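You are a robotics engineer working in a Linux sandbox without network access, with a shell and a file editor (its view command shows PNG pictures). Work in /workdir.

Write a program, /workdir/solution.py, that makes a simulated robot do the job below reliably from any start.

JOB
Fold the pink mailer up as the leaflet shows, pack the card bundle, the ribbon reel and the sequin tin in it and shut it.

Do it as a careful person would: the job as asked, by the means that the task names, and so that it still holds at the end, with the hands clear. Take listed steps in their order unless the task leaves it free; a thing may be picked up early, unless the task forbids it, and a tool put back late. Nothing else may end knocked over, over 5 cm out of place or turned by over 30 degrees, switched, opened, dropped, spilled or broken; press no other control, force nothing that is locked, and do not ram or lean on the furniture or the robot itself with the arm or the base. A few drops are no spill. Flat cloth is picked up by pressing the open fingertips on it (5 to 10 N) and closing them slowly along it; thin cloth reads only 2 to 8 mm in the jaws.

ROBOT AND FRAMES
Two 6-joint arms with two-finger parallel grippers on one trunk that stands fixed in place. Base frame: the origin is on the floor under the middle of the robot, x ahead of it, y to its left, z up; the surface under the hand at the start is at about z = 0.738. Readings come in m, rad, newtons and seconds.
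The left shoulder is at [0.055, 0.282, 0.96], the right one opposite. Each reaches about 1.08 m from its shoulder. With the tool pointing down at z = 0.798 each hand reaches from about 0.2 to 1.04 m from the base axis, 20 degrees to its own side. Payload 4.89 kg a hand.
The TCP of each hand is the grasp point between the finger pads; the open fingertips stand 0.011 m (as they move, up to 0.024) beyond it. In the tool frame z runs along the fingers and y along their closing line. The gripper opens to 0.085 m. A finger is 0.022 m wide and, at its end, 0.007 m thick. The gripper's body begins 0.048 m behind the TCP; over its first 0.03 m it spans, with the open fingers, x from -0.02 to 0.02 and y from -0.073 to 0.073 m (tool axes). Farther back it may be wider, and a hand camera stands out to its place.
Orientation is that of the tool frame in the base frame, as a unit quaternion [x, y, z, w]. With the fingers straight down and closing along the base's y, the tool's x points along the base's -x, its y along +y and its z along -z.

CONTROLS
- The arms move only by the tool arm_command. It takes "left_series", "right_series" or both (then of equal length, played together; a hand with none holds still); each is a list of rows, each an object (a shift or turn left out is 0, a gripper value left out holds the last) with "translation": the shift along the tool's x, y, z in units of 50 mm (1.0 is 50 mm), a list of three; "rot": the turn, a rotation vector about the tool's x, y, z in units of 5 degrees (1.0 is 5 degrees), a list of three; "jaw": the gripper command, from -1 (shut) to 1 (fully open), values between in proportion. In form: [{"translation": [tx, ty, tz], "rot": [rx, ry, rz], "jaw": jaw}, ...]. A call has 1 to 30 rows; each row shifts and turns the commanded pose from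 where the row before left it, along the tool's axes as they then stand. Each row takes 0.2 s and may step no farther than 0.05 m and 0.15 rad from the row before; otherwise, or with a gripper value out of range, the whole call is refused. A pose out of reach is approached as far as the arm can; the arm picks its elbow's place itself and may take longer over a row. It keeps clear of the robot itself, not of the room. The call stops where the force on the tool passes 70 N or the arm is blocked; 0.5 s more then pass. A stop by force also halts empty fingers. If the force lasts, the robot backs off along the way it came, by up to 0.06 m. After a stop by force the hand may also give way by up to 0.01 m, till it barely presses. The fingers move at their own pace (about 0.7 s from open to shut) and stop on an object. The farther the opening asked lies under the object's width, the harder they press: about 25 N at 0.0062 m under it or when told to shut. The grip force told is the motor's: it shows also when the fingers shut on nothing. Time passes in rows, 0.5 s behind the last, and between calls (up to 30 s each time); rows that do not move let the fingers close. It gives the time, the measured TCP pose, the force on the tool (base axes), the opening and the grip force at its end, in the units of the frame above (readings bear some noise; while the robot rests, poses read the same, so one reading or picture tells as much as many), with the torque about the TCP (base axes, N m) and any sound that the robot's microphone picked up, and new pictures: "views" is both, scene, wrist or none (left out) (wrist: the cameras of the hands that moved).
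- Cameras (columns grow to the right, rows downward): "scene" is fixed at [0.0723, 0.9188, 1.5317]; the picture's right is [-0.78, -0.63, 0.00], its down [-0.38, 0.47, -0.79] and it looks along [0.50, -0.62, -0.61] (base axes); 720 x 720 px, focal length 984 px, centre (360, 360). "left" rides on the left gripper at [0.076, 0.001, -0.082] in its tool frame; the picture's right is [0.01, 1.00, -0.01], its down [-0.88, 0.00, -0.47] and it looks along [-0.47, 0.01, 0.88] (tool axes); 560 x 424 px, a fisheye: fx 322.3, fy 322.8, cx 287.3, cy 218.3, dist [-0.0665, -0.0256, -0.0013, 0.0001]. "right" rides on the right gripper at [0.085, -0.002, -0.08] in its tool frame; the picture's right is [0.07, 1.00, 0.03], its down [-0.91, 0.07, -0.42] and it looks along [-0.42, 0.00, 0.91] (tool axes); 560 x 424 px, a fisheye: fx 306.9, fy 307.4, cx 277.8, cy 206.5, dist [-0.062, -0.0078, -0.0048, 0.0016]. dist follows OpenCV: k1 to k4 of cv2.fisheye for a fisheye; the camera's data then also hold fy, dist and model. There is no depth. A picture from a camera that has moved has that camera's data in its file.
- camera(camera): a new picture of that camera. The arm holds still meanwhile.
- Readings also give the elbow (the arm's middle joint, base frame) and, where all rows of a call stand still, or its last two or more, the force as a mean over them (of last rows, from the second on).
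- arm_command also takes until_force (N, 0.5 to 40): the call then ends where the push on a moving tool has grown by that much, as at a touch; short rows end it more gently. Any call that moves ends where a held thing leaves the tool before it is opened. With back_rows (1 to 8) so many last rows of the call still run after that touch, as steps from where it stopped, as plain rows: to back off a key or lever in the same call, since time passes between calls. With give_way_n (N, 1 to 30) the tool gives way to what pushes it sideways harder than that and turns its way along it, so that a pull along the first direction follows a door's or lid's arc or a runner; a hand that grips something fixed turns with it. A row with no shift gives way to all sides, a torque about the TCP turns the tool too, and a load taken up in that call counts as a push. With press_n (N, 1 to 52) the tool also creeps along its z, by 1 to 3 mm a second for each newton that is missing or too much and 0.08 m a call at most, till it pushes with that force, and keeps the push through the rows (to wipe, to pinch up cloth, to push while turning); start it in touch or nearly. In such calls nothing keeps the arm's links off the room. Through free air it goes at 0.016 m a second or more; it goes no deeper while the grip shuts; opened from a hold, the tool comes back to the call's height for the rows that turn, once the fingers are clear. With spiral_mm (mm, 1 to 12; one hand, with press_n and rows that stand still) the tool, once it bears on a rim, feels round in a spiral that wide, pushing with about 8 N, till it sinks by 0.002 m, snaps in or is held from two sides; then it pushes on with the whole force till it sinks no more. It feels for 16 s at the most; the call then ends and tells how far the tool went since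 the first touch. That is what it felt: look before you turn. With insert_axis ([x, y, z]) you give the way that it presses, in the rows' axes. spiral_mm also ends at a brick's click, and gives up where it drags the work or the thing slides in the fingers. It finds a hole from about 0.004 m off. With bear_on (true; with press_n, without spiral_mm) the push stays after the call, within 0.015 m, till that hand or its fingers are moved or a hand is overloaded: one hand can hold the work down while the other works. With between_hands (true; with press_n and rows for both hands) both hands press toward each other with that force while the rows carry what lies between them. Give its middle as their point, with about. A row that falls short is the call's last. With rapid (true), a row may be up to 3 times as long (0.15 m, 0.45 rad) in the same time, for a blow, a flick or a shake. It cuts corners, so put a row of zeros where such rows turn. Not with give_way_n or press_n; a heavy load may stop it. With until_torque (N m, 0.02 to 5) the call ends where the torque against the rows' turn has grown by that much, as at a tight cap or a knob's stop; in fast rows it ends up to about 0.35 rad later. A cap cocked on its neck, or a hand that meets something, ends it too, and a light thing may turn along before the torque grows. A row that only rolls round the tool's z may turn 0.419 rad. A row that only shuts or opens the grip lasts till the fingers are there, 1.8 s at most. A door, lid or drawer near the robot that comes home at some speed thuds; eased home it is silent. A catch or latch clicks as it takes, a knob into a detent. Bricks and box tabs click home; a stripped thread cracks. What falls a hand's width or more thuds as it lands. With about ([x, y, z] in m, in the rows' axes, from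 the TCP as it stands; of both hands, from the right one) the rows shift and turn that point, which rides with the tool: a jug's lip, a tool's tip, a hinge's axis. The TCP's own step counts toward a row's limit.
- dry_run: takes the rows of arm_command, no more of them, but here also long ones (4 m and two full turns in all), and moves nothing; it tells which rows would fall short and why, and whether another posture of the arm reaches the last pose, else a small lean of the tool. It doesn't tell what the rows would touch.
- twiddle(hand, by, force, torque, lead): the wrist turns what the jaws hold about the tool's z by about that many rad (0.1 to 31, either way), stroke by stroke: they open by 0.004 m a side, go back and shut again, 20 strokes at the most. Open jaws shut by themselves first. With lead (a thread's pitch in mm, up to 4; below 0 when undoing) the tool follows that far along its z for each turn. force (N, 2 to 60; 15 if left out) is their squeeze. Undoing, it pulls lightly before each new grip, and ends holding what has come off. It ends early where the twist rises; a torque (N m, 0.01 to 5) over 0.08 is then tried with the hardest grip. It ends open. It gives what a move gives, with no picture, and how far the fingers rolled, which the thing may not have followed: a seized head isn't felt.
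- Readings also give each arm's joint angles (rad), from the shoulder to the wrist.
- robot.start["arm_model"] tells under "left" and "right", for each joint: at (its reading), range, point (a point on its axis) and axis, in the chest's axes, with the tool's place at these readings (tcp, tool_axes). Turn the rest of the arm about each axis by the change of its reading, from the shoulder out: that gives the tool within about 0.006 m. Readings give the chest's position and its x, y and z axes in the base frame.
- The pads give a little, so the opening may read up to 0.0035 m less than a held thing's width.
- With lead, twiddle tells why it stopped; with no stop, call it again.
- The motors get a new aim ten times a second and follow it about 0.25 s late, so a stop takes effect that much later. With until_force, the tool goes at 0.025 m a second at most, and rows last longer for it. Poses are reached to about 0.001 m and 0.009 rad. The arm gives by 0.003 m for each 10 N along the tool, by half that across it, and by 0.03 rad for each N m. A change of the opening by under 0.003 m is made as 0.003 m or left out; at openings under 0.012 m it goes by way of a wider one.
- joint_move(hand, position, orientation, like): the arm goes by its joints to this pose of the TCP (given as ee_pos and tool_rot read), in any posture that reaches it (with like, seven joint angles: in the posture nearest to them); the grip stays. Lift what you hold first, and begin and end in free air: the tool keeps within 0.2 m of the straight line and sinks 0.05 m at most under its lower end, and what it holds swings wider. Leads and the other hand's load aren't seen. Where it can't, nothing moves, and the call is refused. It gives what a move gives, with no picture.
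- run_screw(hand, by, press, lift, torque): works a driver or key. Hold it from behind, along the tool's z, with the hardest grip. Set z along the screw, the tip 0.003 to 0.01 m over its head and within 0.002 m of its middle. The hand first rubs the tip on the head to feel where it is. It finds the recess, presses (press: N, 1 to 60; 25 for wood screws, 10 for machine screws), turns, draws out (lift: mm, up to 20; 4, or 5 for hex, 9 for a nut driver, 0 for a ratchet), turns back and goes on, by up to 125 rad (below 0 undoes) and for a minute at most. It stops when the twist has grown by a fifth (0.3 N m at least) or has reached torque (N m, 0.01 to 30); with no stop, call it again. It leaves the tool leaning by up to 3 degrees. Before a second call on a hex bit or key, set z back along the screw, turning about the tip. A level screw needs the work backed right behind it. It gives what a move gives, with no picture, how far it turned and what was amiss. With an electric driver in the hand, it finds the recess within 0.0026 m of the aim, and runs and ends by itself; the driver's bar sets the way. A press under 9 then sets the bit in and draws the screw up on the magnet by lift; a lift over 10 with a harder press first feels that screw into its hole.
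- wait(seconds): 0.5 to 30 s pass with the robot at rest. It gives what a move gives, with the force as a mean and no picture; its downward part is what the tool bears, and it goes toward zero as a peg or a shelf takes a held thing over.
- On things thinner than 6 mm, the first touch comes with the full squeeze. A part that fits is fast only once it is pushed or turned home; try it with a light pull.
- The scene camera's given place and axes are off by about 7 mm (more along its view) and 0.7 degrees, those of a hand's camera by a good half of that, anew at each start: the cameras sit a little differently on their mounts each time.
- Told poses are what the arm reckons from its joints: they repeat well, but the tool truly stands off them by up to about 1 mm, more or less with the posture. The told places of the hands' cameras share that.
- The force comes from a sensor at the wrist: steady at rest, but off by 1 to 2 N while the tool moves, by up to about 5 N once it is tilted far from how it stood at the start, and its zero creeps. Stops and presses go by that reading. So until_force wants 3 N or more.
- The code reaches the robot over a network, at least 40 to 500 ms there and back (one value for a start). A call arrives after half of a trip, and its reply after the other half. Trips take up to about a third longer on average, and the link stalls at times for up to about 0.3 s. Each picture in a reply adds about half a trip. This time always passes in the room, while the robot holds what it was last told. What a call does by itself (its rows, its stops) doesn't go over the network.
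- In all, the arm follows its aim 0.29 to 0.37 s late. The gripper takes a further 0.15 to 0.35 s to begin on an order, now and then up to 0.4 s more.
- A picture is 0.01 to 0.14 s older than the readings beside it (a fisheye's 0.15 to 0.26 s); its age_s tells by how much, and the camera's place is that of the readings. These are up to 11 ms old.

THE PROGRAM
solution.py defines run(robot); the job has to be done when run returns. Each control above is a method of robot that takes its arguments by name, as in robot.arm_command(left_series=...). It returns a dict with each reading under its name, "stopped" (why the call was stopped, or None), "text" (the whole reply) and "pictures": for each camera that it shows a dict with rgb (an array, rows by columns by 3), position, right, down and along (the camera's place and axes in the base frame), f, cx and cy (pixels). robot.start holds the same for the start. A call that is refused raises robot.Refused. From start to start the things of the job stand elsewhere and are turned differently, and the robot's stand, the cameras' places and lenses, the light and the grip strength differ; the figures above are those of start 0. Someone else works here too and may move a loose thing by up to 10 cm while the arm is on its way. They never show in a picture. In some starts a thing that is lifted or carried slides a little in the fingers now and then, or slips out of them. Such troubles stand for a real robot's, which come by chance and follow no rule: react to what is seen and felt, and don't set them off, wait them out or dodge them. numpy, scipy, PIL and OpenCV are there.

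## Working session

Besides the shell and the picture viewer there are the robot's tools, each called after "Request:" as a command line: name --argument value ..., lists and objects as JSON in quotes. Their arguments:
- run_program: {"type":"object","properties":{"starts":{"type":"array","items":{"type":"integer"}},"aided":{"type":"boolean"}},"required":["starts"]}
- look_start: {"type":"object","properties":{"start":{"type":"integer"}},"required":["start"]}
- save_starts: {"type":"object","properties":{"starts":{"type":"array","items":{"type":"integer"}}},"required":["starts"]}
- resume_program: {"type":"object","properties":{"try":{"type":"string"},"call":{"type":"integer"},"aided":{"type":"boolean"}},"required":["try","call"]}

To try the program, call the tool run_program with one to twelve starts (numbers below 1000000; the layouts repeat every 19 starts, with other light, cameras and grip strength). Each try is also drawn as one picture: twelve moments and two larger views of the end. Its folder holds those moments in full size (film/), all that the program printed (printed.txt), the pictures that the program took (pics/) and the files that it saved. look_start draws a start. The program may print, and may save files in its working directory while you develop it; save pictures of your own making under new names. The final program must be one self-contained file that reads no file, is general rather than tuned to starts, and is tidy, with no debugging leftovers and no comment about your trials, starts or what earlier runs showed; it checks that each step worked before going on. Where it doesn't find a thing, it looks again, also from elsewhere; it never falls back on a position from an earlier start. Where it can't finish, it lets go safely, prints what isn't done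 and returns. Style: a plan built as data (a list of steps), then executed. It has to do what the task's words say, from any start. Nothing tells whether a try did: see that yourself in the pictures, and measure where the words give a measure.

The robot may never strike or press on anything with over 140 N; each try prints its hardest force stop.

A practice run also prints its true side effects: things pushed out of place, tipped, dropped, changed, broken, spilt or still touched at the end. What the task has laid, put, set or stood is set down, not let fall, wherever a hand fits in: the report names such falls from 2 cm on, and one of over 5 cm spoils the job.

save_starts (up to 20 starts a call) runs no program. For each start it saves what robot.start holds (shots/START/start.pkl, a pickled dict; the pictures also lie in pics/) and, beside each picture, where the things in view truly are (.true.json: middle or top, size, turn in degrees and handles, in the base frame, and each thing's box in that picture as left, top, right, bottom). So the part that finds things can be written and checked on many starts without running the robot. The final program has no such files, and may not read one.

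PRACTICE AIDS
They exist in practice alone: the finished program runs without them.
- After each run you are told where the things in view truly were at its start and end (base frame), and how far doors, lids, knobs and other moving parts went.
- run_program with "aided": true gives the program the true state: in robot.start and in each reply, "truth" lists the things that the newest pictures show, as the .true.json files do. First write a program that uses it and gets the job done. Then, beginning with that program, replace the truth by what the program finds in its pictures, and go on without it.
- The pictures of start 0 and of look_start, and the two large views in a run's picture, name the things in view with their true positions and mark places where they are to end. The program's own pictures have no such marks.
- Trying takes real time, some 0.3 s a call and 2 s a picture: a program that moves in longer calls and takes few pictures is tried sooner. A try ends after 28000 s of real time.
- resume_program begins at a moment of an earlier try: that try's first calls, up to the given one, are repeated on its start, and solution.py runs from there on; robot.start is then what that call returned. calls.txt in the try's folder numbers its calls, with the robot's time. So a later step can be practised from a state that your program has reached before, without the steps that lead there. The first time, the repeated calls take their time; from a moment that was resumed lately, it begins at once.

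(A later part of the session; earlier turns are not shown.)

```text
start 161: the program ran to its end; ended at 718 s after 233 calls; force stops 0; side effects: none; picture: runs/070_start161/film.png
truly, at the start (base frame, m): pink mailer middle [0.516, 0.183, 0.75], turned -123.0 degrees; card bundle middle [0.715, -0.134, 0.764], turned -173.0 degrees; pink mailer inside top [0.52, 0.181, 0.752], turned -123.0 degrees; ribbon reel middle [0.633, -0.157, 0.763], turned -31.0 degrees; sequin tin middle [0.554, -0.205, 0.762], turned 148.0 degrees; gift board middle [0.654, -0.173, 0.752], turned -69.0 degrees; pink mailer right lid wing middle [0.606, -0.017, 0.75], turned to 0.0 degrees (shut 90.0, open 0.0); pink mailer right back ear middle [0.524, 0.027, 0.75], turned to 0.0 degrees (shut 90.0, open 0.0); pink mailer right inner wall middle [0.398, 0.003, 0.75], turned to 0.0 degrees (shut 90.0, open 0.0); spray bottle middle [0.6, -0.451, 0.883], turned -71.0 degrees; pink mailer right wall top middle [0.419, 0.035, 0.75], turned to -0.0 degrees (shut 90.0, open 0.0); pink mailer right outer wall middle [0.44, 0.067, 0.75], turned to -0.0 degrees (shut 90.0, open 0.0); pink mailer back wall middle [0.594, 0.132, 0.75], turned to -0.0 degrees (shut 90.0, open 0.0); pink mailer front wall middle [0.439, 0.234, 0.75], turned to 0.0 degrees (shut 90.0, open 0.0); pink mailer left outer wall middle [0.592, 0.299, 0.75], turned to -0.0 degrees (shut 90.0, open 0.0); mug middle [0.752, -0.367, 0.794], turned 167.0 degrees
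truly, at the end (base frame, m): pink mailer right wall top middle [0.596, 0.205, 0.821], turned to 84.7 degrees (shut 90.0, open 0.0); pink mailer left wall top middle [0.6, 0.406, 0.82], turned to 93.7 degrees (shut 90.0, open 0.0); pink mailer right lid wing middle [0.597, 0.216, 0.792], turned to 95.5 degrees (shut 90.0, open 0.0); pink mailer right outer wall middle [0.595, 0.202, 0.786], turned to 89.6 degrees (shut 90.0, open 0.0); pink mailer right inner wall middle [0.596, 0.209, 0.786], turned to 94.7 degrees (shut 90.0, open 0.0); pink mailer left lid wing middle [0.601, 0.395, 0.792], turned to 95.8 degrees (shut 90.0, open 0.0); pink mailer left outer wall middle [0.6, 0.409, 0.786], turned to 89.6 degrees (shut 90.0, open 0.0); pink mailer left inner wall middle [0.6, 0.402, 0.785], turned to 85.7 degrees (shut 90.0, open 0.0); pink mailer lid middle [0.598, 0.306, 0.818], turned to 91.3 degrees (shut 90.0, open 0.0); pink mailer front wall middle [0.539, 0.307, 0.785], turned to 89.3 degrees (shut 90.0, open 0.0); pink mailer back wall middle [0.655, 0.304, 0.785], turned to 91.1 degrees (shut 90.0, open 0.0); purple t-shirt middle [0.758, 0.682, 0.78], its own corners (two of the hem, then the upper outer ends) [[0.837, 0.694, 0.75], [0.766, 0.678, 0.75], [0.7, 0.775, 0.75], [0.82, 0.61, 0.75]], the middle of its top edge [0.673, 0.696, 0.754], 20% lying open; gift board middle [0.654, -0.173, 0.752], turned -69.0 degrees
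truly, parts that move: pink mailer right lid wing turns from 90 (shut) to 0 (open) degrees: 0 at the start, -0.5 to 162.6 on the way, 95.5 at the end; pink mailer right back ear turns from 90 (shut) to 0 (open) degrees: 0 at the start, -0.6 to 156.7 on the way, 89.5 at the end; pink mailer right inner wall turns from 90 (shut) to 0 (open) degrees: 0 at the start, 0 to 108.6 on the way, 94.7 at the end; pink mailer right wall top turns from 90 (shut) to 0 (open) degrees: -0 at the start, -0 to 93.5 on the way, 84.7 at the end; pink mailer right outer wall turns from 90 (shut) to 0 (open) degrees: -0 at the start, -0 to 92.8 on the way, 89.6 at the end; pink mailer back wall turns from 90 (shut) to 0 (open) degrees: -0 at the start, -0 to 134.7 on the way, 91.1 at the end; pink mailer front wall turns from 90 (shut) to 0 (open) degrees: 0 at the start, 0 to 115.3 on the way, 89.3 at the end; pink mailer left outer wall turns from 90 (shut) to 0 (open) degrees: -0 at the start, -0 to 93.9 on the way, 89.6 at the end
The mailer is folded, packed and shut.

start 162: the program ran to its end; ended at 784 s after 233 calls; force stops 0; side effects: none; picture: runs/070_start162/film.png
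truly, at the start (base frame, m): pink mailer middle [0.436, 0.124, 0.751], turned -139.0 degrees; card bundle middle [0.562, -0.266, 0.764], turned -124.0 degrees; pink mailer inside top [0.439, 0.121, 0.753], turned -139.0 degrees; ribbon reel middle [0.472, -0.284, 0.763], turned -80.0 degrees; sequin tin middle [0.416, -0.243, 0.764], turned 75.0 degrees; mug middle [0.527, -0.47, 0.8], turned -4.0 degrees; pink mailer left back ear middle [0.586, 0.139, 0.751], turned to 0.0 degrees (shut 90.0, open 0.0); pink mailer back wall middle [0.495, 0.057, 0.751], turned to -0.0 degrees (shut 90.0, open 0.0); pink mailer left outer wall middle [0.537, 0.211, 0.751], turned to -0.0 degrees (shut 90.0, open 0.0); pink mailer left lid wing middle [0.637, 0.065, 0.751], turned to 0.0 degrees (shut 90.0, open 0.0); pink mailer lid middle [0.552, -0.009, 0.751], turned to -0.0 degrees (shut 90.0, open 0.0); pink mailer left wall top middle [0.563, 0.234, 0.751], turned to 0.0 degrees (shut 90.0, open 0.0); gift board middle [0.496, -0.262, 0.753], turned -94.0 degrees; pink mailer left inner wall middle [0.59, 0.257, 0.751], turned to 0.0 degrees (shut 90.0, open 0.0); pink mailer left front ear middle [0.472, 0.271, 0.751], turned to -0.0 degrees (shut 90.0, open 0.0); pink mailer front wall middle [0.378, 0.191, 0.751], turned to 0.0 degrees (shut 90.0, open 0.0)
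truly, at the end (base frame, m): pink mailer right wall top middle [0.561, 0.096, 0.815], turned to 91.9 degrees (shut 90.0, open 0.0); pink mailer left wall top middle [0.514, 0.286, 0.815], turned to 93.5 degrees (shut 90.0, open 0.0); pink mailer right lid wing middle [0.56, 0.107, 0.79], turned to 96.3 degrees (shut 90.0, open 0.0); pink mailer right outer wall middle [0.562, 0.093, 0.783], turned to 89.6 degrees (shut 90.0, open 0.0); pink mailer right inner wall middle [0.56, 0.1, 0.783], turned to 87.4 degrees (shut 90.0, open 0.0); pink mailer left lid wing middle [0.518, 0.276, 0.79], turned to 97.1 degrees (shut 90.0, open 0.0); pink mailer left outer wall middle [0.513, 0.29, 0.783], turned to 89.6 degrees (shut 90.0, open 0.0); pink mailer left inner wall middle [0.515, 0.283, 0.783], turned to 85.9 degrees (shut 90.0, open 0.0); pink mailer lid middle [0.538, 0.191, 0.813], turned to 91.2 degrees (shut 90.0, open 0.0); pink mailer front wall middle [0.482, 0.178, 0.783], turned to 89.2 degrees (shut 90.0, open 0.0); pink mailer back wall middle [0.592, 0.205, 0.783], turned to 91.2 degrees (shut 90.0, open 0.0); leaflet middle [0.9, 0.041, 0.882], turned -98.0 degrees; gift board middle [0.496, -0.261, 0.753], turned -94.0 degrees
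truly, parts that move: pink mailer left back ear turns from 90 (shut) to 0 (open) degrees: 0 at the start, -0.7 to 155.8 on the way, 89.5 at the end; pink mailer back wall turns from 90 (shut) to 0 (open) degrees: -0 at the start, -0 to 134.7 on the way, 91.2 at the end; pink mailer left outer wall turns from 90 (shut) to 0 (open) degrees: -0 at the start, -0 to 93.6 on the way, 89.6 at the end; pink mailer left lid wing turns from 90 (shut) to 0 (open) degrees: 0 at the start, -0.6 to 164.5 on the way, 97.1 at the end; pink mailer lid turns from 90 (shut) to 0 (open) degrees: -0 at the start, -4.3 to 91.2 on the way, 91.2 at the end; pink mailer left wall top turns from 90 (shut) to 0 (open) degrees: 0 at the start, 0 to 99.4 on the way, 93.5 at the end; pink mailer left inner wall turns from 90 (shut) to 0 (open) degrees: 0 at the start, 0 to 108.1 on the way, 85.9 at the end; pink mailer left front ear turns from 90 (shut) to 0 (open) degrees: -0 at the start, -0 to 151.9 on the way, 89.5 at the end
The mailer is folded, packed and shut.

start 181: the program ran to its end; ended at 706 s after 239 calls; force stops 0; side effects: none; picture: runs/070_start181/film.png
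truly, at the start (base frame, m): pink mailer middle [0.436, 0.124, 0.751], turned -139.0 degrees; card bundle middle [0.562, -0.266, 0.764], turned -124.0 degrees; pink mailer inside top [0.439, 0.121, 0.753], turned -139.0 degrees; ribbon reel middle [0.472, -0.284, 0.763], turned -80.0 degrees; sequin tin middle [0.416, -0.243, 0.764], turned 75.0 degrees; mug middle [0.527, -0.47, 0.8], turned -4.0 degrees; pink mailer left inner wall middle [0.59, 0.257, 0.751], turned to 0.0 degrees (shut 90.0, open 0.0); pink mailer left wall top middle [0.563, 0.234, 0.751], turned to 0.0 degrees (shut 90.0, open 0.0); pink mailer left outer wall middle [0.537, 0.211, 0.751], turned to -0.0 degrees (shut 90.0, open 0.0); pink mailer left back ear middle [0.586, 0.139, 0.751], turned to 0.0 degrees (shut 90.0, open 0.0); pink mailer left lid wing middle [0.637, 0.065, 0.751], turned to 0.0 degrees (shut 90.0, open 0.0); pink mailer left front ear middle [0.472, 0.271, 0.751], turned to -0.0 degrees (shut 90.0, open 0.0); gift board middle [0.496, -0.262, 0.753], turned -94.0 degrees; pink mailer back wall middle [0.495, 0.057, 0.751], turned to -0.0 degrees (shut 90.0, open 0.0); masking tape middle [0.92, -0.331, 0.762], turned 113.0 degrees; pink mailer lid middle [0.552, -0.009, 0.751], turned to -0.0 degrees (shut 90.0, open 0.0)
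truly, at the end (base frame, m): pink mailer right wall top middle [0.565, 0.037, 0.815], turned to 93.3 degrees (shut 90.0, open 0.0); pink mailer left wall top middle [0.519, 0.227, 0.815], turned to 93.7 degrees (shut 90.0, open 0.0); pink mailer right lid wing middle [0.564, 0.049, 0.79], turned to 97.8 degrees (shut 90.0, open 0.0); pink mailer right outer wall middle [0.566, 0.034, 0.783], turned to 89.6 degrees (shut 90.0, open 0.0); pink mailer right inner wall middle [0.564, 0.041, 0.783], turned to 86.1 degrees (shut 90.0, open 0.0); pink mailer left lid wing middle [0.523, 0.218, 0.789], turned to 94.4 degrees (shut 90.0, open 0.0); pink mailer left outer wall middle [0.519, 0.231, 0.783], turned to 89.6 degrees (shut 90.0, open 0.0); pink mailer left inner wall middle [0.52, 0.224, 0.783], turned to 85.6 degrees (shut 90.0, open 0.0); pink mailer lid middle [0.543, 0.132, 0.813], turned to 91.2 degrees (shut 90.0, open 0.0); pink mailer front wall middle [0.487, 0.119, 0.783], turned to 89.2 degrees (shut 90.0, open 0.0); pink mailer back wall middle [0.597, 0.145, 0.783], turned to 91.1 degrees (shut 90.0, open 0.0); gift board middle [0.496, -0.261, 0.753], turned -94.0 degrees; leaflet middle [0.9, 0.041, 0.882], turned -98.0 degrees
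truly, parts that move: pink mailer left inner wall turns from 90 (shut) to 0 (open) degrees: 0 at the start, 0 to 108.1 on the way, 85.6 at the end; pink mailer left wall top turns from 90 (shut) to 0 (open) degrees: 0 at the start, 0 to 99.4 on the way, 93.7 at the end; pink mailer left outer wall turns from 90 (shut) to 0 (open) degrees: -0 at the start, -0 to 93.9 on the way, 89.6 at the end; pink mailer left back ear turns from 90 (shut) to 0 (open) degrees: 0 at the start, -1 to 156 on the way, 89.5 at the end; pink mailer left lid wing turns from 90 (shut) to 0 (open) degrees: 0 at the start, -0.6 to 160.3 on the way, 94.4 at the end; pink mailer left front ear turns from 90 (shut) to 0 (open) degrees: -0 at the start, -0 to 151.7 on the way, 89.5 at the end; pink mailer back wall turns from 90 (shut) to 0 (open) degrees: -0 at the start, -0 to 135 on the way, 91.1 at the end; pink mailer lid turns from 90 (shut) to 0 (open) degrees: -0 at the start, -6.7 to 91.2 on the way, 91.2 at the end
The mailer is folded, packed and shut.
```

```bash
cd /workdir && cmp solution.py dev/solution_run70.py && echo same && dev/k '070_*'; ls -la /tmp/a.png; wc -l solution.py
```

```text
same
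-rw-r--r-- 1 agent agent 1681345 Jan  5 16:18 /tmp/a.png
1740 solution.py
```

View /tmp/a.png

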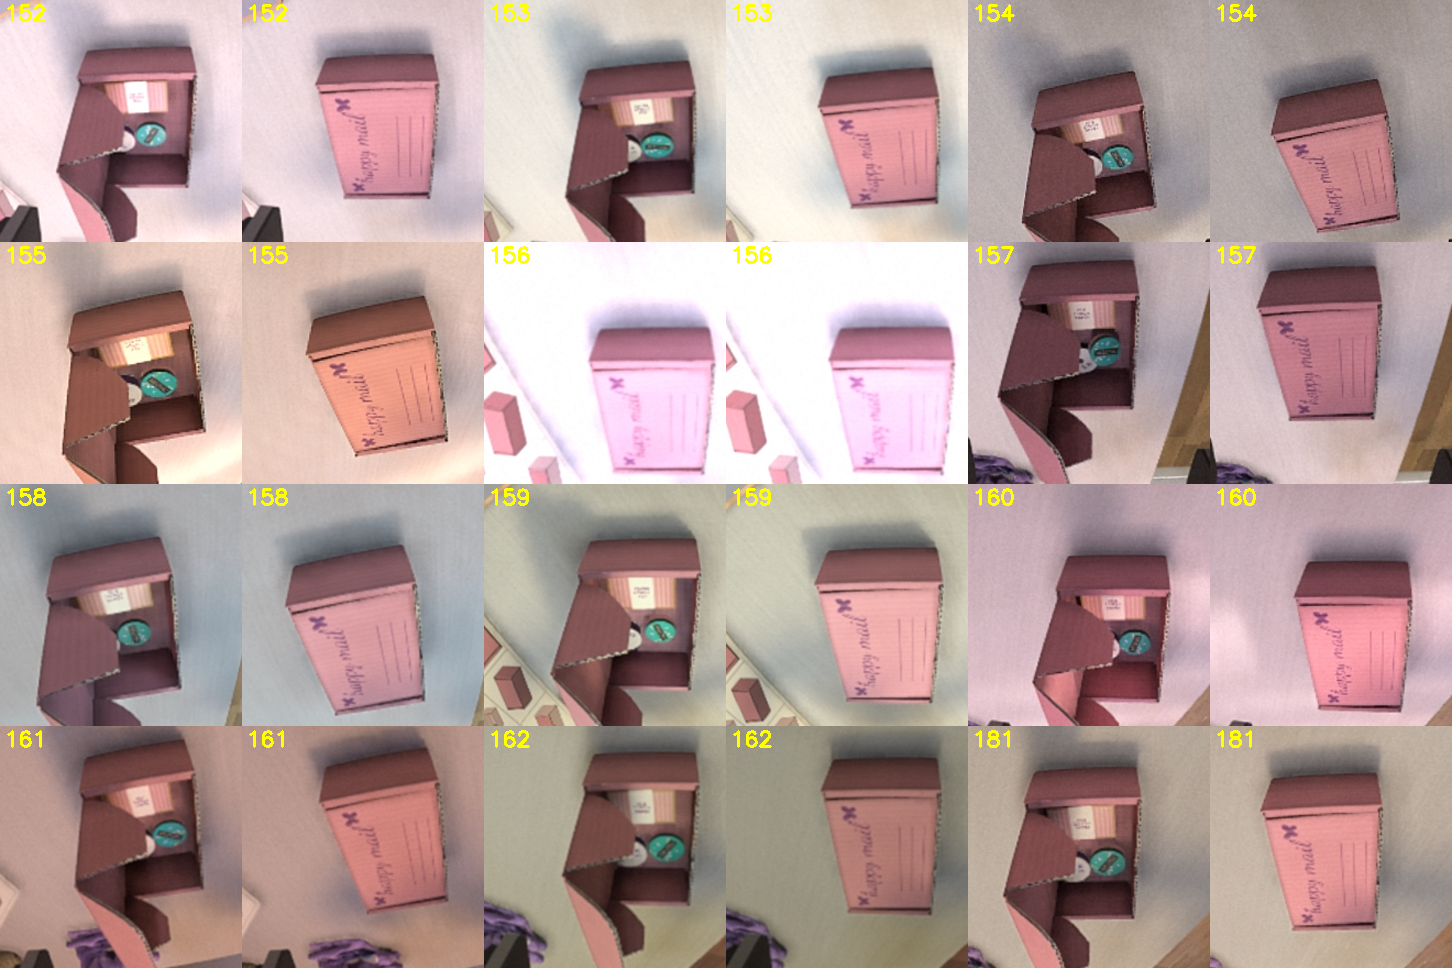

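```bash
cd /workdir && cat dev/k; ls runs | grep 070; ls runs/070*156/pics | tail -12; cat runs/070*156/printed.txt
```

```text
#!/usr/bin/env python3
"""k runglob: the open, packed box and the shut one, for each try"""
import sys; sys.path.insert(0,'/workdir/dev')
from lib import *
ims=[]
for d in sorted(glob.glob('/workdir/runs/'+sys.argv[1]),key=lambda d:int(d.split('start')[1])):
    both=[f for f in sorted(glob.glob(d+'/pics/*_right.png')) if os.path.exists(f.replace('right','left'))]
    for f in (both[-2],both[-1]):
        im=cam.load(f)['rgb'][60:280,150:370]; im=cv2.resize(im,None,fx=1.1,fy=1.1,interpolation=cv2.INTER_CUBIC)
        cv2.putText(im,d.split('start')[1],(4,20),0,.7,(255,255,0),2); ims.append(im)
save(ims,6)
070_start152
070_start153
070_start154
070_start155
070_start156
070_start157
070_start158
070_start159
070_start160
070_start161
070_start162
070_start181
248_scene.json
248_scene.png
251_left.json
251_left.png
251_scene.json
251_scene.png
261_left.json
261_left.png
261_right.json
261_right.png
261_scene.json
261_scene.png
Could not shut the lid: the lid panel stands at only 20 degrees
The mailer is folded, packed and shut.
```

Request:
run_program --starts '[163,164,165,166,167,168,169,170,200,201]'

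```text
start 163: the program ran to its end; ended at 543 s after 169 calls; force stops 2, the hardest at 313 N; side effects: none; picture: runs/071_start163/film.png
truly, at the start (base frame, m): pink mailer middle [0.531, 0.099, 0.748], turned -157.0 degrees; card bundle middle [0.615, -0.301, 0.761], turned 137.0 degrees; pink mailer inside top [0.533, 0.095, 0.75], turned -157.0 degrees; ribbon reel middle [0.518, -0.309, 0.762], turned 140.0 degrees; sequin tin middle [0.455, -0.292, 0.761], turned -78.0 degrees; pink mailer back wall middle [0.57, 0.006, 0.748], turned to -0.0 degrees (shut 90.0, open 0.0); succulent middle [0.611, -0.535, 0.797], turned 69.0 degrees; pink mailer front wall middle [0.493, 0.192, 0.748], turned to 0.0 degrees (shut 90.0, open 0.0); pink mailer left outer wall middle [0.661, 0.153, 0.748], turned to 0.0 degrees (shut 90.0, open 0.0); gift board middle [0.539, -0.309, 0.75], turned -85.0 degrees; spray bottle middle [0.774, -0.518, 0.882], turned 46.0 degrees; pink mailer left back ear middle [0.689, 0.058, 0.748], turned to 0.0 degrees (shut 90.0, open 0.0); pink mailer left front ear middle [0.613, 0.241, 0.748], turned to -0.0 degrees (shut 90.0, open 0.0); pink mailer right outer wall middle [0.402, 0.045, 0.748], turned to -0.0 degrees (shut 90.0, open 0.0); pink mailer left wall top middle [0.697, 0.168, 0.748], turned to 0.0 degrees (shut 90.0, open 0.0); pink mailer right back ear middle [0.449, -0.042, 0.748], turned to 0.0 degrees (shut 90.0, open 0.0)
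truly, at the end (base frame, m): pink mailer middle [0.482, 0.048, 0.814], turned -70.0 degrees; card bundle middle [0.615, -0.301, 0.761], turned 137.0 degrees; pink mailer inside top [0.484, 0.048, 0.81], turned -70.0 degrees; ribbon reel middle [0.518, -0.309, 0.762], turned 140.0 degrees; sequin tin middle [0.455, -0.292, 0.761], turned -78.0 degrees; pink mailer left front ear middle [0.48, 0.156, 0.849], turned to 87.9 degrees (shut 90.0, open 0.0); pink mailer left wall top middle [0.486, 0.208, 0.813], turned to 53.2 degrees (shut 90.0, open 0.0); pink mailer front wall middle [0.517, 0.061, 0.878], turned to 91.1 degrees (shut 90.0, open 0.0); pink mailer left inner wall middle [0.513, 0.234, 0.812], turned to -41.8 degrees (shut 90.0, open 0.0); pink mailer right outer wall middle [0.552, -0.038, 0.814], turned to 89.6 degrees (shut 90.0, open 0.0); pink mailer left outer wall middle [0.465, 0.177, 0.814], turned to 50.6 degrees (shut 90.0, open 0.0); pink mailer right lid wing middle [0.649, -0.019, 0.75], turned to 1.3 degrees (shut 90.0, open 0.0); pink mailer left lid wing middle [0.566, 0.206, 0.749], turned to 0.5 degrees (shut 90.0, open 0.0); pink mailer lid middle [0.607, 0.093, 0.749], turned to 0.2 degrees (shut 90.0, open 0.0); gift board middle [0.539, -0.309, 0.75], turned -85.0 degrees; pink mailer tuck flap middle [0.697, 0.126, 0.749], turned to 0.6 degrees (shut 90.0, open 0.0)
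truly, parts that move: pink mailer back wall turns from 90 (shut) to 0 (open) degrees: -0 at the start, -0 to 135.7 on the way, 89.3 at the end; pink mailer front wall turns from 90 (shut) to 0 (open) degrees: 0 at the start, 0 to 132.3 on the way, 91.1 at the end; pink mailer left outer wall turns from 90 (shut) to 0 (open) degrees: 0 at the start, 0 to 93.3 on the way, 50.6 at the end; pink mailer left back ear turns from 90 (shut) to 0 (open) degrees: 0 at the start, -1.8 to 153.9 on the way, 89 at the end; pink mailer left front ear turns from 90 (shut) to 0 (open) degrees: -0 at the start, -0 to 149.9 on the way, 87.9 at the end; pink mailer right outer wall turns from 90 (shut) to 0 (open) degrees: -0 at the start, -0 to 93.9 on the way, 89.6 at the end; pink mailer left wall top turns from 90 (shut) to 0 (open) degrees: 0 at the start, -11.6 to 83.5 on the way, 53.2 at the end; pink mailer right back ear turns from 90 (shut) to 0 (open) degrees: 0 at the start, -1.8 to 158.4 on the way, 89.6 at the end
Could not roll the left side wall over: the side wall's rim is blocked
Could not roll the left side wall over: the side wall's rim is blocked
Could not roll the left side wall over: the mailer does not look as it should
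Could not roll the left side wall over: the mailer does not look as it should
Not done: roll the left side wall over; slide the mailer to where its lid is in reach; pack the card bundle; pack the ribbon reel; pack the sequin tin; fold the lid's left wing; fold the lid's right wing; fold the tuck flap; shut the lid.

start 164: the program ran to its end; ended at 802 s after 241 calls; force stops 1, the hardest at 70 N; side effects: none; picture: runs/071_start164/film.png
truly, at the start (base frame, m): pink mailer middle [0.573, 0.204, 0.737], turned -77.0 degrees; card bundle middle [0.732, -0.002, 0.75], turned 84.0 degrees; pink mailer inside top [0.577, 0.205, 0.739], turned -77.0 degrees; ribbon reel middle [0.771, -0.108, 0.75], turned 51.0 degrees; sequin tin middle [0.8, -0.171, 0.751], turned 123.0 degrees; pink mailer left back ear middle [0.634, 0.35, 0.737], turned to 0.0 degrees (shut 90.0, open 0.0); pink mailer left outer wall middle [0.542, 0.339, 0.737], turned to -0.0 degrees (shut 90.0, open 0.0); pink mailer left wall top middle [0.533, 0.375, 0.737], turned to 0.0 degrees (shut 90.0, open 0.0); pink mailer left inner wall middle [0.525, 0.411, 0.737], turned to 0.0 degrees (shut 90.0, open 0.0); pink mailer right inner wall middle [0.621, -0.003, 0.737], turned to 0.0 degrees (shut 90.0, open 0.0); pink mailer left lid wing middle [0.727, 0.361, 0.737], turned to 0.0 degrees (shut 90.0, open 0.0); pink mailer left front ear middle [0.454, 0.308, 0.737], turned to -0.0 degrees (shut 90.0, open 0.0); pink mailer back wall middle [0.664, 0.225, 0.737], turned to -0.0 degrees (shut 90.0, open 0.0); pink mailer right wall top middle [0.613, 0.032, 0.737], turned to 0.0 degrees (shut 90.0, open 0.0); pink mailer right front ear middle [0.512, 0.058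, 0.737], turned to -0.0 degrees (shut 90.0, open 0.0); pink mailer right outer wall middle [0.605, 0.068, 0.737], turned to -0.0 degrees (shut 90.0, open 0.0)
truly, at the end (base frame, m): pink mailer right wall top middle [0.597, 0.105, 0.805], turned to 92.7 degrees (shut 90.0, open 0.0); pink mailer left wall top middle [0.571, 0.308, 0.805], turned to 93.7 degrees (shut 90.0, open 0.0); pink mailer right lid wing middle [0.597, 0.116, 0.778], turned to 96.4 degrees (shut 90.0, open 0.0); pink mailer right outer wall middle [0.597, 0.102, 0.771], turned to 89.6 degrees (shut 90.0, open 0.0); pink mailer right inner wall middle [0.596, 0.109, 0.771], turned to 86.7 degrees (shut 90.0, open 0.0); pink mailer left lid wing middle [0.574, 0.297, 0.778], turned to 97.5 degrees (shut 90.0, open 0.0); pink mailer left outer wall middle [0.571, 0.311, 0.771], turned to 89.6 degrees (shut 90.0, open 0.0); pink mailer left inner wall middle [0.571, 0.304, 0.771], turned to 85.7 degrees (shut 90.0, open 0.0); pink mailer lid middle [0.584, 0.207, 0.803], turned to 91.2 degrees (shut 90.0, open 0.0); pink mailer front wall middle [0.524, 0.199, 0.771], turned to 89.3 degrees (shut 90.0, open 0.0); pink mailer back wall middle [0.643, 0.214, 0.771], turned to 91.1 degrees (shut 90.0, open 0.0); gift board middle [0.761, -0.078, 0.739], turned 14.0 degrees
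truly, parts that move: pink mailer left back ear turns from 90 (shut) to 0 (open) degrees: 0 at the start, -3 to 156.4 on the way, 89.5 at the end; pink mailer left outer wall turns from 90 (shut) to 0 (open) degrees: -0 at the start, -0 to 93.7 on the way, 89.6 at the end; pink mailer left wall top turns from 90 (shut) to 0 (open) degrees: 0 at the start, 0 to 99.3 on the way, 93.7 at the end; pink mailer left inner wall turns from 90 (shut) to 0 (open) degrees: 0 at the start, 0 to 107.8 on the way, 85.7 at the end; pink mailer right inner wall turns from 90 (shut) to 0 (open) degrees: 0 at the start, 0 to 105.4 on the way, 86.7 at the end; pink mailer left lid wing turns from 90 (shut) to 0 (open) degrees: 0 at the start, -0.7 to 164.9 on the way, 97.5 at the end; pink mailer left front ear turns from 90 (shut) to 0 (open) degrees: -0 at the start, -0 to 152.5 on the way, 89.5 at the end; pink mailer back wall turns from 90 (shut) to 0 (open) degrees: -0 at the start, -0 to 136.6 on the way, 91.1 at the end
Could not raise the front wall: stopped in row 10 (left hand): the force on the tool passed its limit at 70 N (the readings are from after the stop); the commanded pose is now the measured one
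The mailer is folded, packed and shut.

start 165: the program ran to its end; ended at 708 s after 233 calls; force stops 0; side effects: none; picture: runs/071_start165/film.png
truly, at the start (base frame, m): pink mailer middle [0.544, 0.122, 0.736], turned -63.0 degrees; card bundle middle [0.428, -0.094, 0.748], turned -57.0 degrees; pink mailer inside top [0.547, 0.124, 0.737], turned -63.0 degrees; ribbon reel middle [0.464, -0.178, 0.748], turned -126.0 degrees; sequin tin middle [0.476, -0.238, 0.748], turned -109.0 degrees; pink mailer back wall middle [0.629, 0.166, 0.736], turned to -0.0 degrees (shut 90.0, open 0.0); pink mailer lid middle [0.712, 0.209, 0.736], turned to -0.0 degrees (shut 90.0, open 0.0); pink mailer left lid wing middle [0.659, 0.311, 0.736], turned to 0.0 degrees (shut 90.0, open 0.0); pink mailer left back ear middle [0.571, 0.274, 0.736], turned to 0.0 degrees (shut 90.0, open 0.0); pink mailer tuck flap middle [0.792, 0.251, 0.736], turned to -0.0 degrees (shut 90.0, open 0.0); pink mailer left outer wall middle [0.481, 0.242, 0.736], turned to -0.0 degrees (shut 90.0, open 0.0); pink mailer right lid wing middle [0.765, 0.108, 0.736], turned to 0.0 degrees (shut 90.0, open 0.0); pink mailer right back ear middle [0.683, 0.057, 0.736], turned to 0.0 degrees (shut 90.0, open 0.0); gift board middle [0.457, -0.158, 0.737], turned 27.0 degrees; pink mailer left wall top middle [0.463, 0.277, 0.736], turned to 0.0 degrees (shut 90.0, open 0.0); pink mailer left inner wall middle [0.445, 0.312, 0.736], turned to 0.0 degrees (shut 90.0, open 0.0)
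truly, at the end (base frame, m): pink mailer right wall top middle [0.604, 0.071, 0.808], turned to 92.1 degrees (shut 90.0, open 0.0); pink mailer left wall top middle [0.558, 0.257, 0.808], turned to 93.1 degrees (shut 90.0, open 0.0); pink mailer right lid wing middle [0.603, 0.082, 0.779], turned to 95.7 degrees (shut 90.0, open 0.0); pink mailer right outer wall middle [0.605, 0.068, 0.772], turned to 89.6 degrees (shut 90.0, open 0.0); pink mailer right inner wall middle [0.604, 0.075, 0.772], turned to 87.4 degrees (shut 90.0, open 0.0); pink mailer left lid wing middle [0.562, 0.246, 0.779], turned to 97.3 degrees (shut 90.0, open 0.0); pink mailer left outer wall middle [0.557, 0.26, 0.772], turned to 89.6 degrees (shut 90.0, open 0.0); pink mailer left inner wall middle [0.559, 0.253, 0.772], turned to 86.3 degrees (shut 90.0, open 0.0); pink mailer lid middle [0.582, 0.164, 0.806], turned to 91.2 degrees (shut 90.0, open 0.0); pink mailer front wall middle [0.523, 0.149, 0.771], turned to 89.3 degrees (shut 90.0, open 0.0); pink mailer back wall middle [0.638, 0.178, 0.772], turned to 91.0 degrees (shut 90.0, open 0.0); gift board middle [0.457, -0.158, 0.737], turned 27.0 degrees
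truly, parts that move: pink mailer back wall turns from 90 (shut) to 0 (open) degrees: -0 at the start, -0 to 135.1 on the way, 91 at the end; pink mailer lid turns from 90 (shut) to 0 (open) degrees: -0 at the start, -8.3 to 91.2 on the way, 91.2 at the end; pink mailer left lid wing turns from 90 (shut) to 0 (open) degrees: 0 at the start, -0.8 to 165.6 on the way, 97.3 at the end; pink mailer left back ear turns from 90 (shut) to 0 (open) degrees: 0 at the start, -1.1 to 153 on the way, 89.5 at the end; pink mailer tuck flap turns from 90 (shut) to 0 (open) degrees: -0 at the start, -0 to 112.5 on the way, 88.4 at the end; pink mailer left outer wall turns from 90 (shut) to 0 (open) degrees: -0 at the start, -0 to 93.7 on the way, 89.6 at the end; pink mailer right lid wing turns from 90 (shut) to 0 (open) degrees: 0 at the start, -0.3 to 162.5 on the way, 95.7 at the end; pink mailer right back ear turns from 90 (shut) to 0 (open) degrees: 0 at the start, -1.1 to 157.7 on the way, 89.5 at the end
The mailer is folded, packed and shut.

start 166: the program ran to its end; ended at 812 s after 242 calls; force stops 0; side effects: none; picture: runs/071_start166/film.png
truly, at the start (base frame, m): pink mailer middle [0.395, 0.271, 0.75], turned -69.0 degrees; card bundle middle [0.564, -0.06, 0.763], turned -156.0 degrees; pink mailer inside top [0.399, 0.273, 0.751], turned -69.0 degrees; ribbon reel middle [0.655, -0.066, 0.763], turned 161.0 degrees; sequin tin middle [0.733, -0.036, 0.763], turned 161.0 degrees; spray bottle middle [0.836, -0.217, 0.883], turned 107.0 degrees; pink mailer left back ear middle [0.442, 0.416, 0.75], turned to 0.0 degrees (shut 90.0, open 0.0); pink mailer back wall middle [0.486, 0.306, 0.75], turned to -0.0 degrees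 (shut 90.0, open 0.0); pink mailer left lid wing middle [0.535, 0.441, 0.75], turned to 0.0 degrees (shut 90.0, open 0.0); pink mailer lid middle [0.574, 0.34, 0.75], turned to -0.0 degrees (shut 90.0, open 0.0); pink mailer left outer wall middle [0.349, 0.391, 0.75], turned to 0.0 degrees (shut 90.0, open 0.0); succulent middle [0.6, -0.299, 0.8], turned -47.0 degrees; pink mailer left wall top middle [0.336, 0.426, 0.75], turned to 0.0 degrees (shut 90.0, open 0.0); pink mailer left inner wall middle [0.323, 0.46, 0.75], turned to 0.0 degrees (shut 90.0, open 0.0); pink mailer tuck flap middle [0.659, 0.373, 0.75], turned to -0.0 degrees (shut 90.0, open 0.0); pink mailer right back ear middle [0.527, 0.195, 0.75], turned to 0.0 degrees (shut 90.0, open 0.0)
truly, at the end (base frame, m): pink mailer right wall top middle [0.619, 0.232, 0.817], turned to 92.2 degrees (shut 90.0, open 0.0); pink mailer left wall top middle [0.575, 0.408, 0.817], turned to 93.5 degrees (shut 90.0, open 0.0); pink mailer right lid wing middle [0.618, 0.243, 0.79], turned to 96.0 degrees (shut 90.0, open 0.0); pink mailer right outer wall middle [0.62, 0.228, 0.784], turned to 89.6 degrees (shut 90.0, open 0.0); pink mailer right inner wall middle [0.618, 0.235, 0.784], turned to 87.2 degrees (shut 90.0, open 0.0); pink mailer left lid wing middle [0.578, 0.398, 0.79], turned to 96.8 degrees (shut 90.0, open 0.0); pink mailer left outer wall middle [0.574, 0.412, 0.784], turned to 89.6 degrees (shut 90.0, open 0.0); pink mailer left inner wall middle [0.576, 0.405, 0.784], turned to 85.9 degrees (shut 90.0, open 0.0); pink mailer lid middle [0.597, 0.32, 0.815], turned to 91.1 degrees (shut 90.0, open 0.0); pink mailer front wall middle [0.536, 0.305, 0.783], turned to 89.3 degrees (shut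 90.0, open 0.0); pink mailer back wall middle [0.657, 0.335, 0.784], turned to 91.1 degrees (shut 90.0, open 0.0); gift board middle [0.64, -0.045, 0.751], turned 107.0 degrees; purple t-shirt middle [0.601, 0.782, 0.78], its own corners (two of the hem, then the upper outer ends) [[0.677, 0.806, 0.75], [0.609, 0.78, 0.75], [0.529, 0.865, 0.749], [0.674, 0.721, 0.749]], the middle of its top edge [0.515, 0.783, 0.753], 20% lying open; leaflet middle [0.907, 0.34, 0.881], turned -82.0 degrees
truly, parts that move: pink mailer left back ear turns from 90 (shut) to 0 (open) degrees: 0 at the start, -0.4 to 155.6 on the way, 89.6 at the end; pink mailer back wall turns from 90 (shut) to 0 (open) degrees: -0 at the start, -0 to 134.4 on the way, 91.1 at the end; pink mailer left lid wing turns from 90 (shut) to 0 (open) degrees: 0 at the start, -0.8 to 164.3 on the way, 96.8 at the end; pink mailer lid turns from 90 (shut) to 0 (open) degrees: -0 at the start, -6.5 to 91.1 on the way, 91.1 at the end; pink mailer left outer wall turns from 90 (shut) to 0 (open) degrees: 0 at the start, 0 to 93.5 on the way, 89.6 at the end; pink mailer left wall top turns from 90 (shut) to 0 (open) degrees: 0 at the start, 0 to 99.3 on the way, 93.5 at the end; pink mailer left inner wall turns from 90 (shut) to 0 (open) degrees: 0 at the start, 0 to 98.3 on the way, 85.9 at the end; pink mailer tuck flap turns from 90 (shut) to 0 (open) degrees: -0 at the start, -0 to 111.8 on the way, 88.6 at the end
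The mailer is folded, packed and shut.

start 167: the program ran to its end; ended at 749 s after 218 calls; force stops 0; side effects: none; picture: runs/071_start167/film.png
truly, at the start (base frame, m): pink mailer middle [0.504, 0.094, 0.739], turned -90.0 degrees; card bundle middle [0.706, -0.159, 0.752], turned -104.0 degrees; pink mailer inside top [0.509, 0.094, 0.74], turned -90.0 degrees; ribbon reel middle [0.586, -0.272, 0.752], turned -3.0 degrees; sequin tin middle [0.614, -0.202, 0.752], turned 159.0 degrees; spray bottle middle [0.855, -0.37, 0.872], turned 133.0 degrees; gift board middle [0.644, -0.21, 0.74], turned -43.0 degrees; mug middle [0.588, -0.513, 0.785], turned 166.0 degrees; pink mailer back wall middle [0.601, 0.093, 0.739], turned to -0.0 degrees (shut 90.0, open 0.0); pink mailer left back ear middle [0.6, 0.219, 0.739], turned to 0.0 degrees (shut 90.0, open 0.0); pink mailer lid middle [0.696, 0.093, 0.739], turned to 0.0 degrees (shut 90.0, open 0.0); pink mailer left lid wing middle [0.697, 0.209, 0.739], turned to 0.0 degrees (shut 90.0, open 0.0); pink mailer right inner wall middle [0.503, -0.117, 0.739], turned to 0.0 degrees (shut 90.0, open 0.0); pink mailer left outer wall middle [0.505, 0.23, 0.739], turned to 0.0 degrees (shut 90.0, open 0.0); pink mailer left wall top middle [0.506, 0.268, 0.739], turned to 0.0 degrees (shut 90.0, open 0.0); pink mailer right wall top middle [0.503, -0.08, 0.739], turned to 0.0 degrees (shut 90.0, open 0.0)
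truly, at the end (base frame, m): pink mailer right wall top middle [0.513, 0.016, 0.808], turned to 92.3 degrees (shut 90.0, open 0.0); pink mailer left wall top middle [0.508, 0.212, 0.808], turned to 93.8 degrees (shut 90.0, open 0.0); pink mailer right lid wing middle [0.514, 0.027, 0.78], turned to 97.4 degrees (shut 90.0, open 0.0); pink mailer right outer wall middle [0.513, 0.013, 0.774], turned to 89.6 degrees (shut 90.0, open 0.0); pink mailer right inner wall middle [0.513, 0.02, 0.774], turned to 87.1 degrees (shut 90.0, open 0.0); pink mailer left lid wing middle [0.509, 0.201, 0.78], turned to 96.8 degrees (shut 90.0, open 0.0); pink mailer left outer wall middle [0.508, 0.216, 0.774], turned to 89.6 degrees (shut 90.0, open 0.0); pink mailer left inner wall middle [0.508, 0.209, 0.773], turned to 85.6 degrees (shut 90.0, open 0.0); pink mailer lid middle [0.511, 0.114, 0.806], turned to 91.1 degrees (shut 90.0, open 0.0); pink mailer front wall middle [0.448, 0.112, 0.773], turned to 89.3 degrees (shut 90.0, open 0.0); pink mailer back wall middle [0.572, 0.116, 0.773], turned to 91.1 degrees (shut 90.0, open 0.0); gift board middle [0.644, -0.21, 0.74], turned -43.0 degrees
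truly, parts that move: pink mailer back wall turns from 90 (shut) to 0 (open) degrees: -0 at the start, -0 to 135.5 on the way, 91.1 at the end; pink mailer left back ear turns from 90 (shut) to 0 (open) degrees: 0 at the start, -1.4 to 154.3 on the way, 89.6 at the end; pink mailer lid turns from 90 (shut) to 0 (open) degrees: 0 at the start, -7.6 to 91.1 on the way, 91.1 at the end; pink mailer left lid wing turns from 90 (shut) to 0 (open) degrees: 0 at the start, -0.7 to 163.8 on the way, 96.8 at the end; pink mailer right inner wall turns from 90 (shut) to 0 (open) degrees: 0 at the start, 0 to 103.8 on the way, 87.1 at the end; pink mailer left outer wall turns from 90 (shut) to 0 (open) degrees: 0 at the start, 0 to 93.8 on the way, 89.6 at the end; pink mailer left wall top turns from 90 (shut) to 0 (open) degrees: 0 at the start, 0 to 99.5 on the way, 93.8 at the end; pink mailer right wall top turns from 90 (shut) to 0 (open) degrees: 0 at the start, 0 to 99.1 on the way, 92.3 at the end
The mailer is folded, packed and shut.

start 168: the program ran to its end; ended at 759 s after 237 calls; force stops 0; side effects: none; picture: runs/071_start168/film.png
truly, at the start (base frame, m): pink mailer middle [0.507, 0.2, 0.746], turned -71.0 degrees; card bundle middle [0.655, -0.055, 0.759], turned 82.0 degrees; pink mailer inside top [0.511, 0.201, 0.747], turned -71.0 degrees; ribbon reel middle [0.72, -0.134, 0.76], turned 19.0 degrees; sequin tin middle [0.779, -0.162, 0.759], turned -41.0 degrees; pink mailer back wall middle [0.596, 0.23, 0.746], turned to -0.0 degrees (shut 90.0, open 0.0); pink mailer lid middle [0.682, 0.259, 0.746], turned to -0.0 degrees (shut 90.0, open 0.0); pink mailer left back ear middle [0.556, 0.341, 0.746], turned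 to 0.0 degrees (shut 90.0, open 0.0); pink mailer right back ear middle [0.632, 0.117, 0.746], turned to 0.0 degrees (shut 90.0, open 0.0); pink mailer left outer wall middle [0.465, 0.322, 0.746], turned to -0.0 degrees (shut 90.0, open 0.0); pink mailer left lid wing middle [0.647, 0.363, 0.746], turned to 0.0 degrees (shut 90.0, open 0.0); pink mailer right outer wall middle [0.549, 0.077, 0.746], turned to -0.0 degrees (shut 90.0, open 0.0); pink mailer right lid wing middle [0.718, 0.156, 0.746], turned to 0.0 degrees (shut 90.0, open 0.0); pink mailer front wall middle [0.42, 0.17, 0.746], turned to 0.0 degrees (shut 90.0, open 0.0); pink mailer left wall top middle [0.453, 0.358, 0.746], turned to 0.0 degrees (shut 90.0, open 0.0); gift board middle [0.705, -0.113, 0.748], turned 41.0 degrees
truly, at the end (base frame, m): pink mailer right wall top middle [0.63, 0.219, 0.814], turned to 92.5 degrees (shut 90.0, open 0.0); pink mailer left wall top middle [0.604, 0.401, 0.814], turned to 93.6 degrees (shut 90.0, open 0.0); pink mailer right lid wing middle [0.629, 0.23, 0.787], turned to 97.4 degrees (shut 90.0, open 0.0); pink mailer right outer wall middle [0.63, 0.216, 0.781], turned to 89.6 degrees (shut 90.0, open 0.0); pink mailer right inner wall middle [0.629, 0.223, 0.781], turned to 86.9 degrees (shut 90.0, open 0.0); pink mailer left lid wing middle [0.607, 0.391, 0.787], turned to 95.9 degrees (shut 90.0, open 0.0); pink mailer left outer wall middle [0.604, 0.405, 0.781], turned to 89.6 degrees (shut 90.0, open 0.0); pink mailer left inner wall middle [0.605, 0.398, 0.78], turned to 85.8 degrees (shut 90.0, open 0.0); pink mailer lid middle [0.617, 0.31, 0.812], turned to 91.3 degrees (shut 90.0, open 0.0); pink mailer front wall middle [0.558, 0.302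, 0.78], turned to 89.4 degrees (shut 90.0, open 0.0); pink mailer back wall middle [0.674, 0.318, 0.78], turned to 91.0 degrees (shut 90.0, open 0.0); gift board middle [0.705, -0.113, 0.748], turned 41.0 degrees; purple t-shirt middle [0.683, 0.763, 0.776], its own corners (two of the hem, then the upper outer ends) [[0.76, 0.778, 0.746], [0.69, 0.76, 0.746], [0.62, 0.853, 0.746], [0.747, 0.694, 0.746]], the middle of its top edge [0.597, 0.773, 0.749], 20% lying open; leaflet middle [0.944, 0.413, 0.877], turned -78.0 degrees
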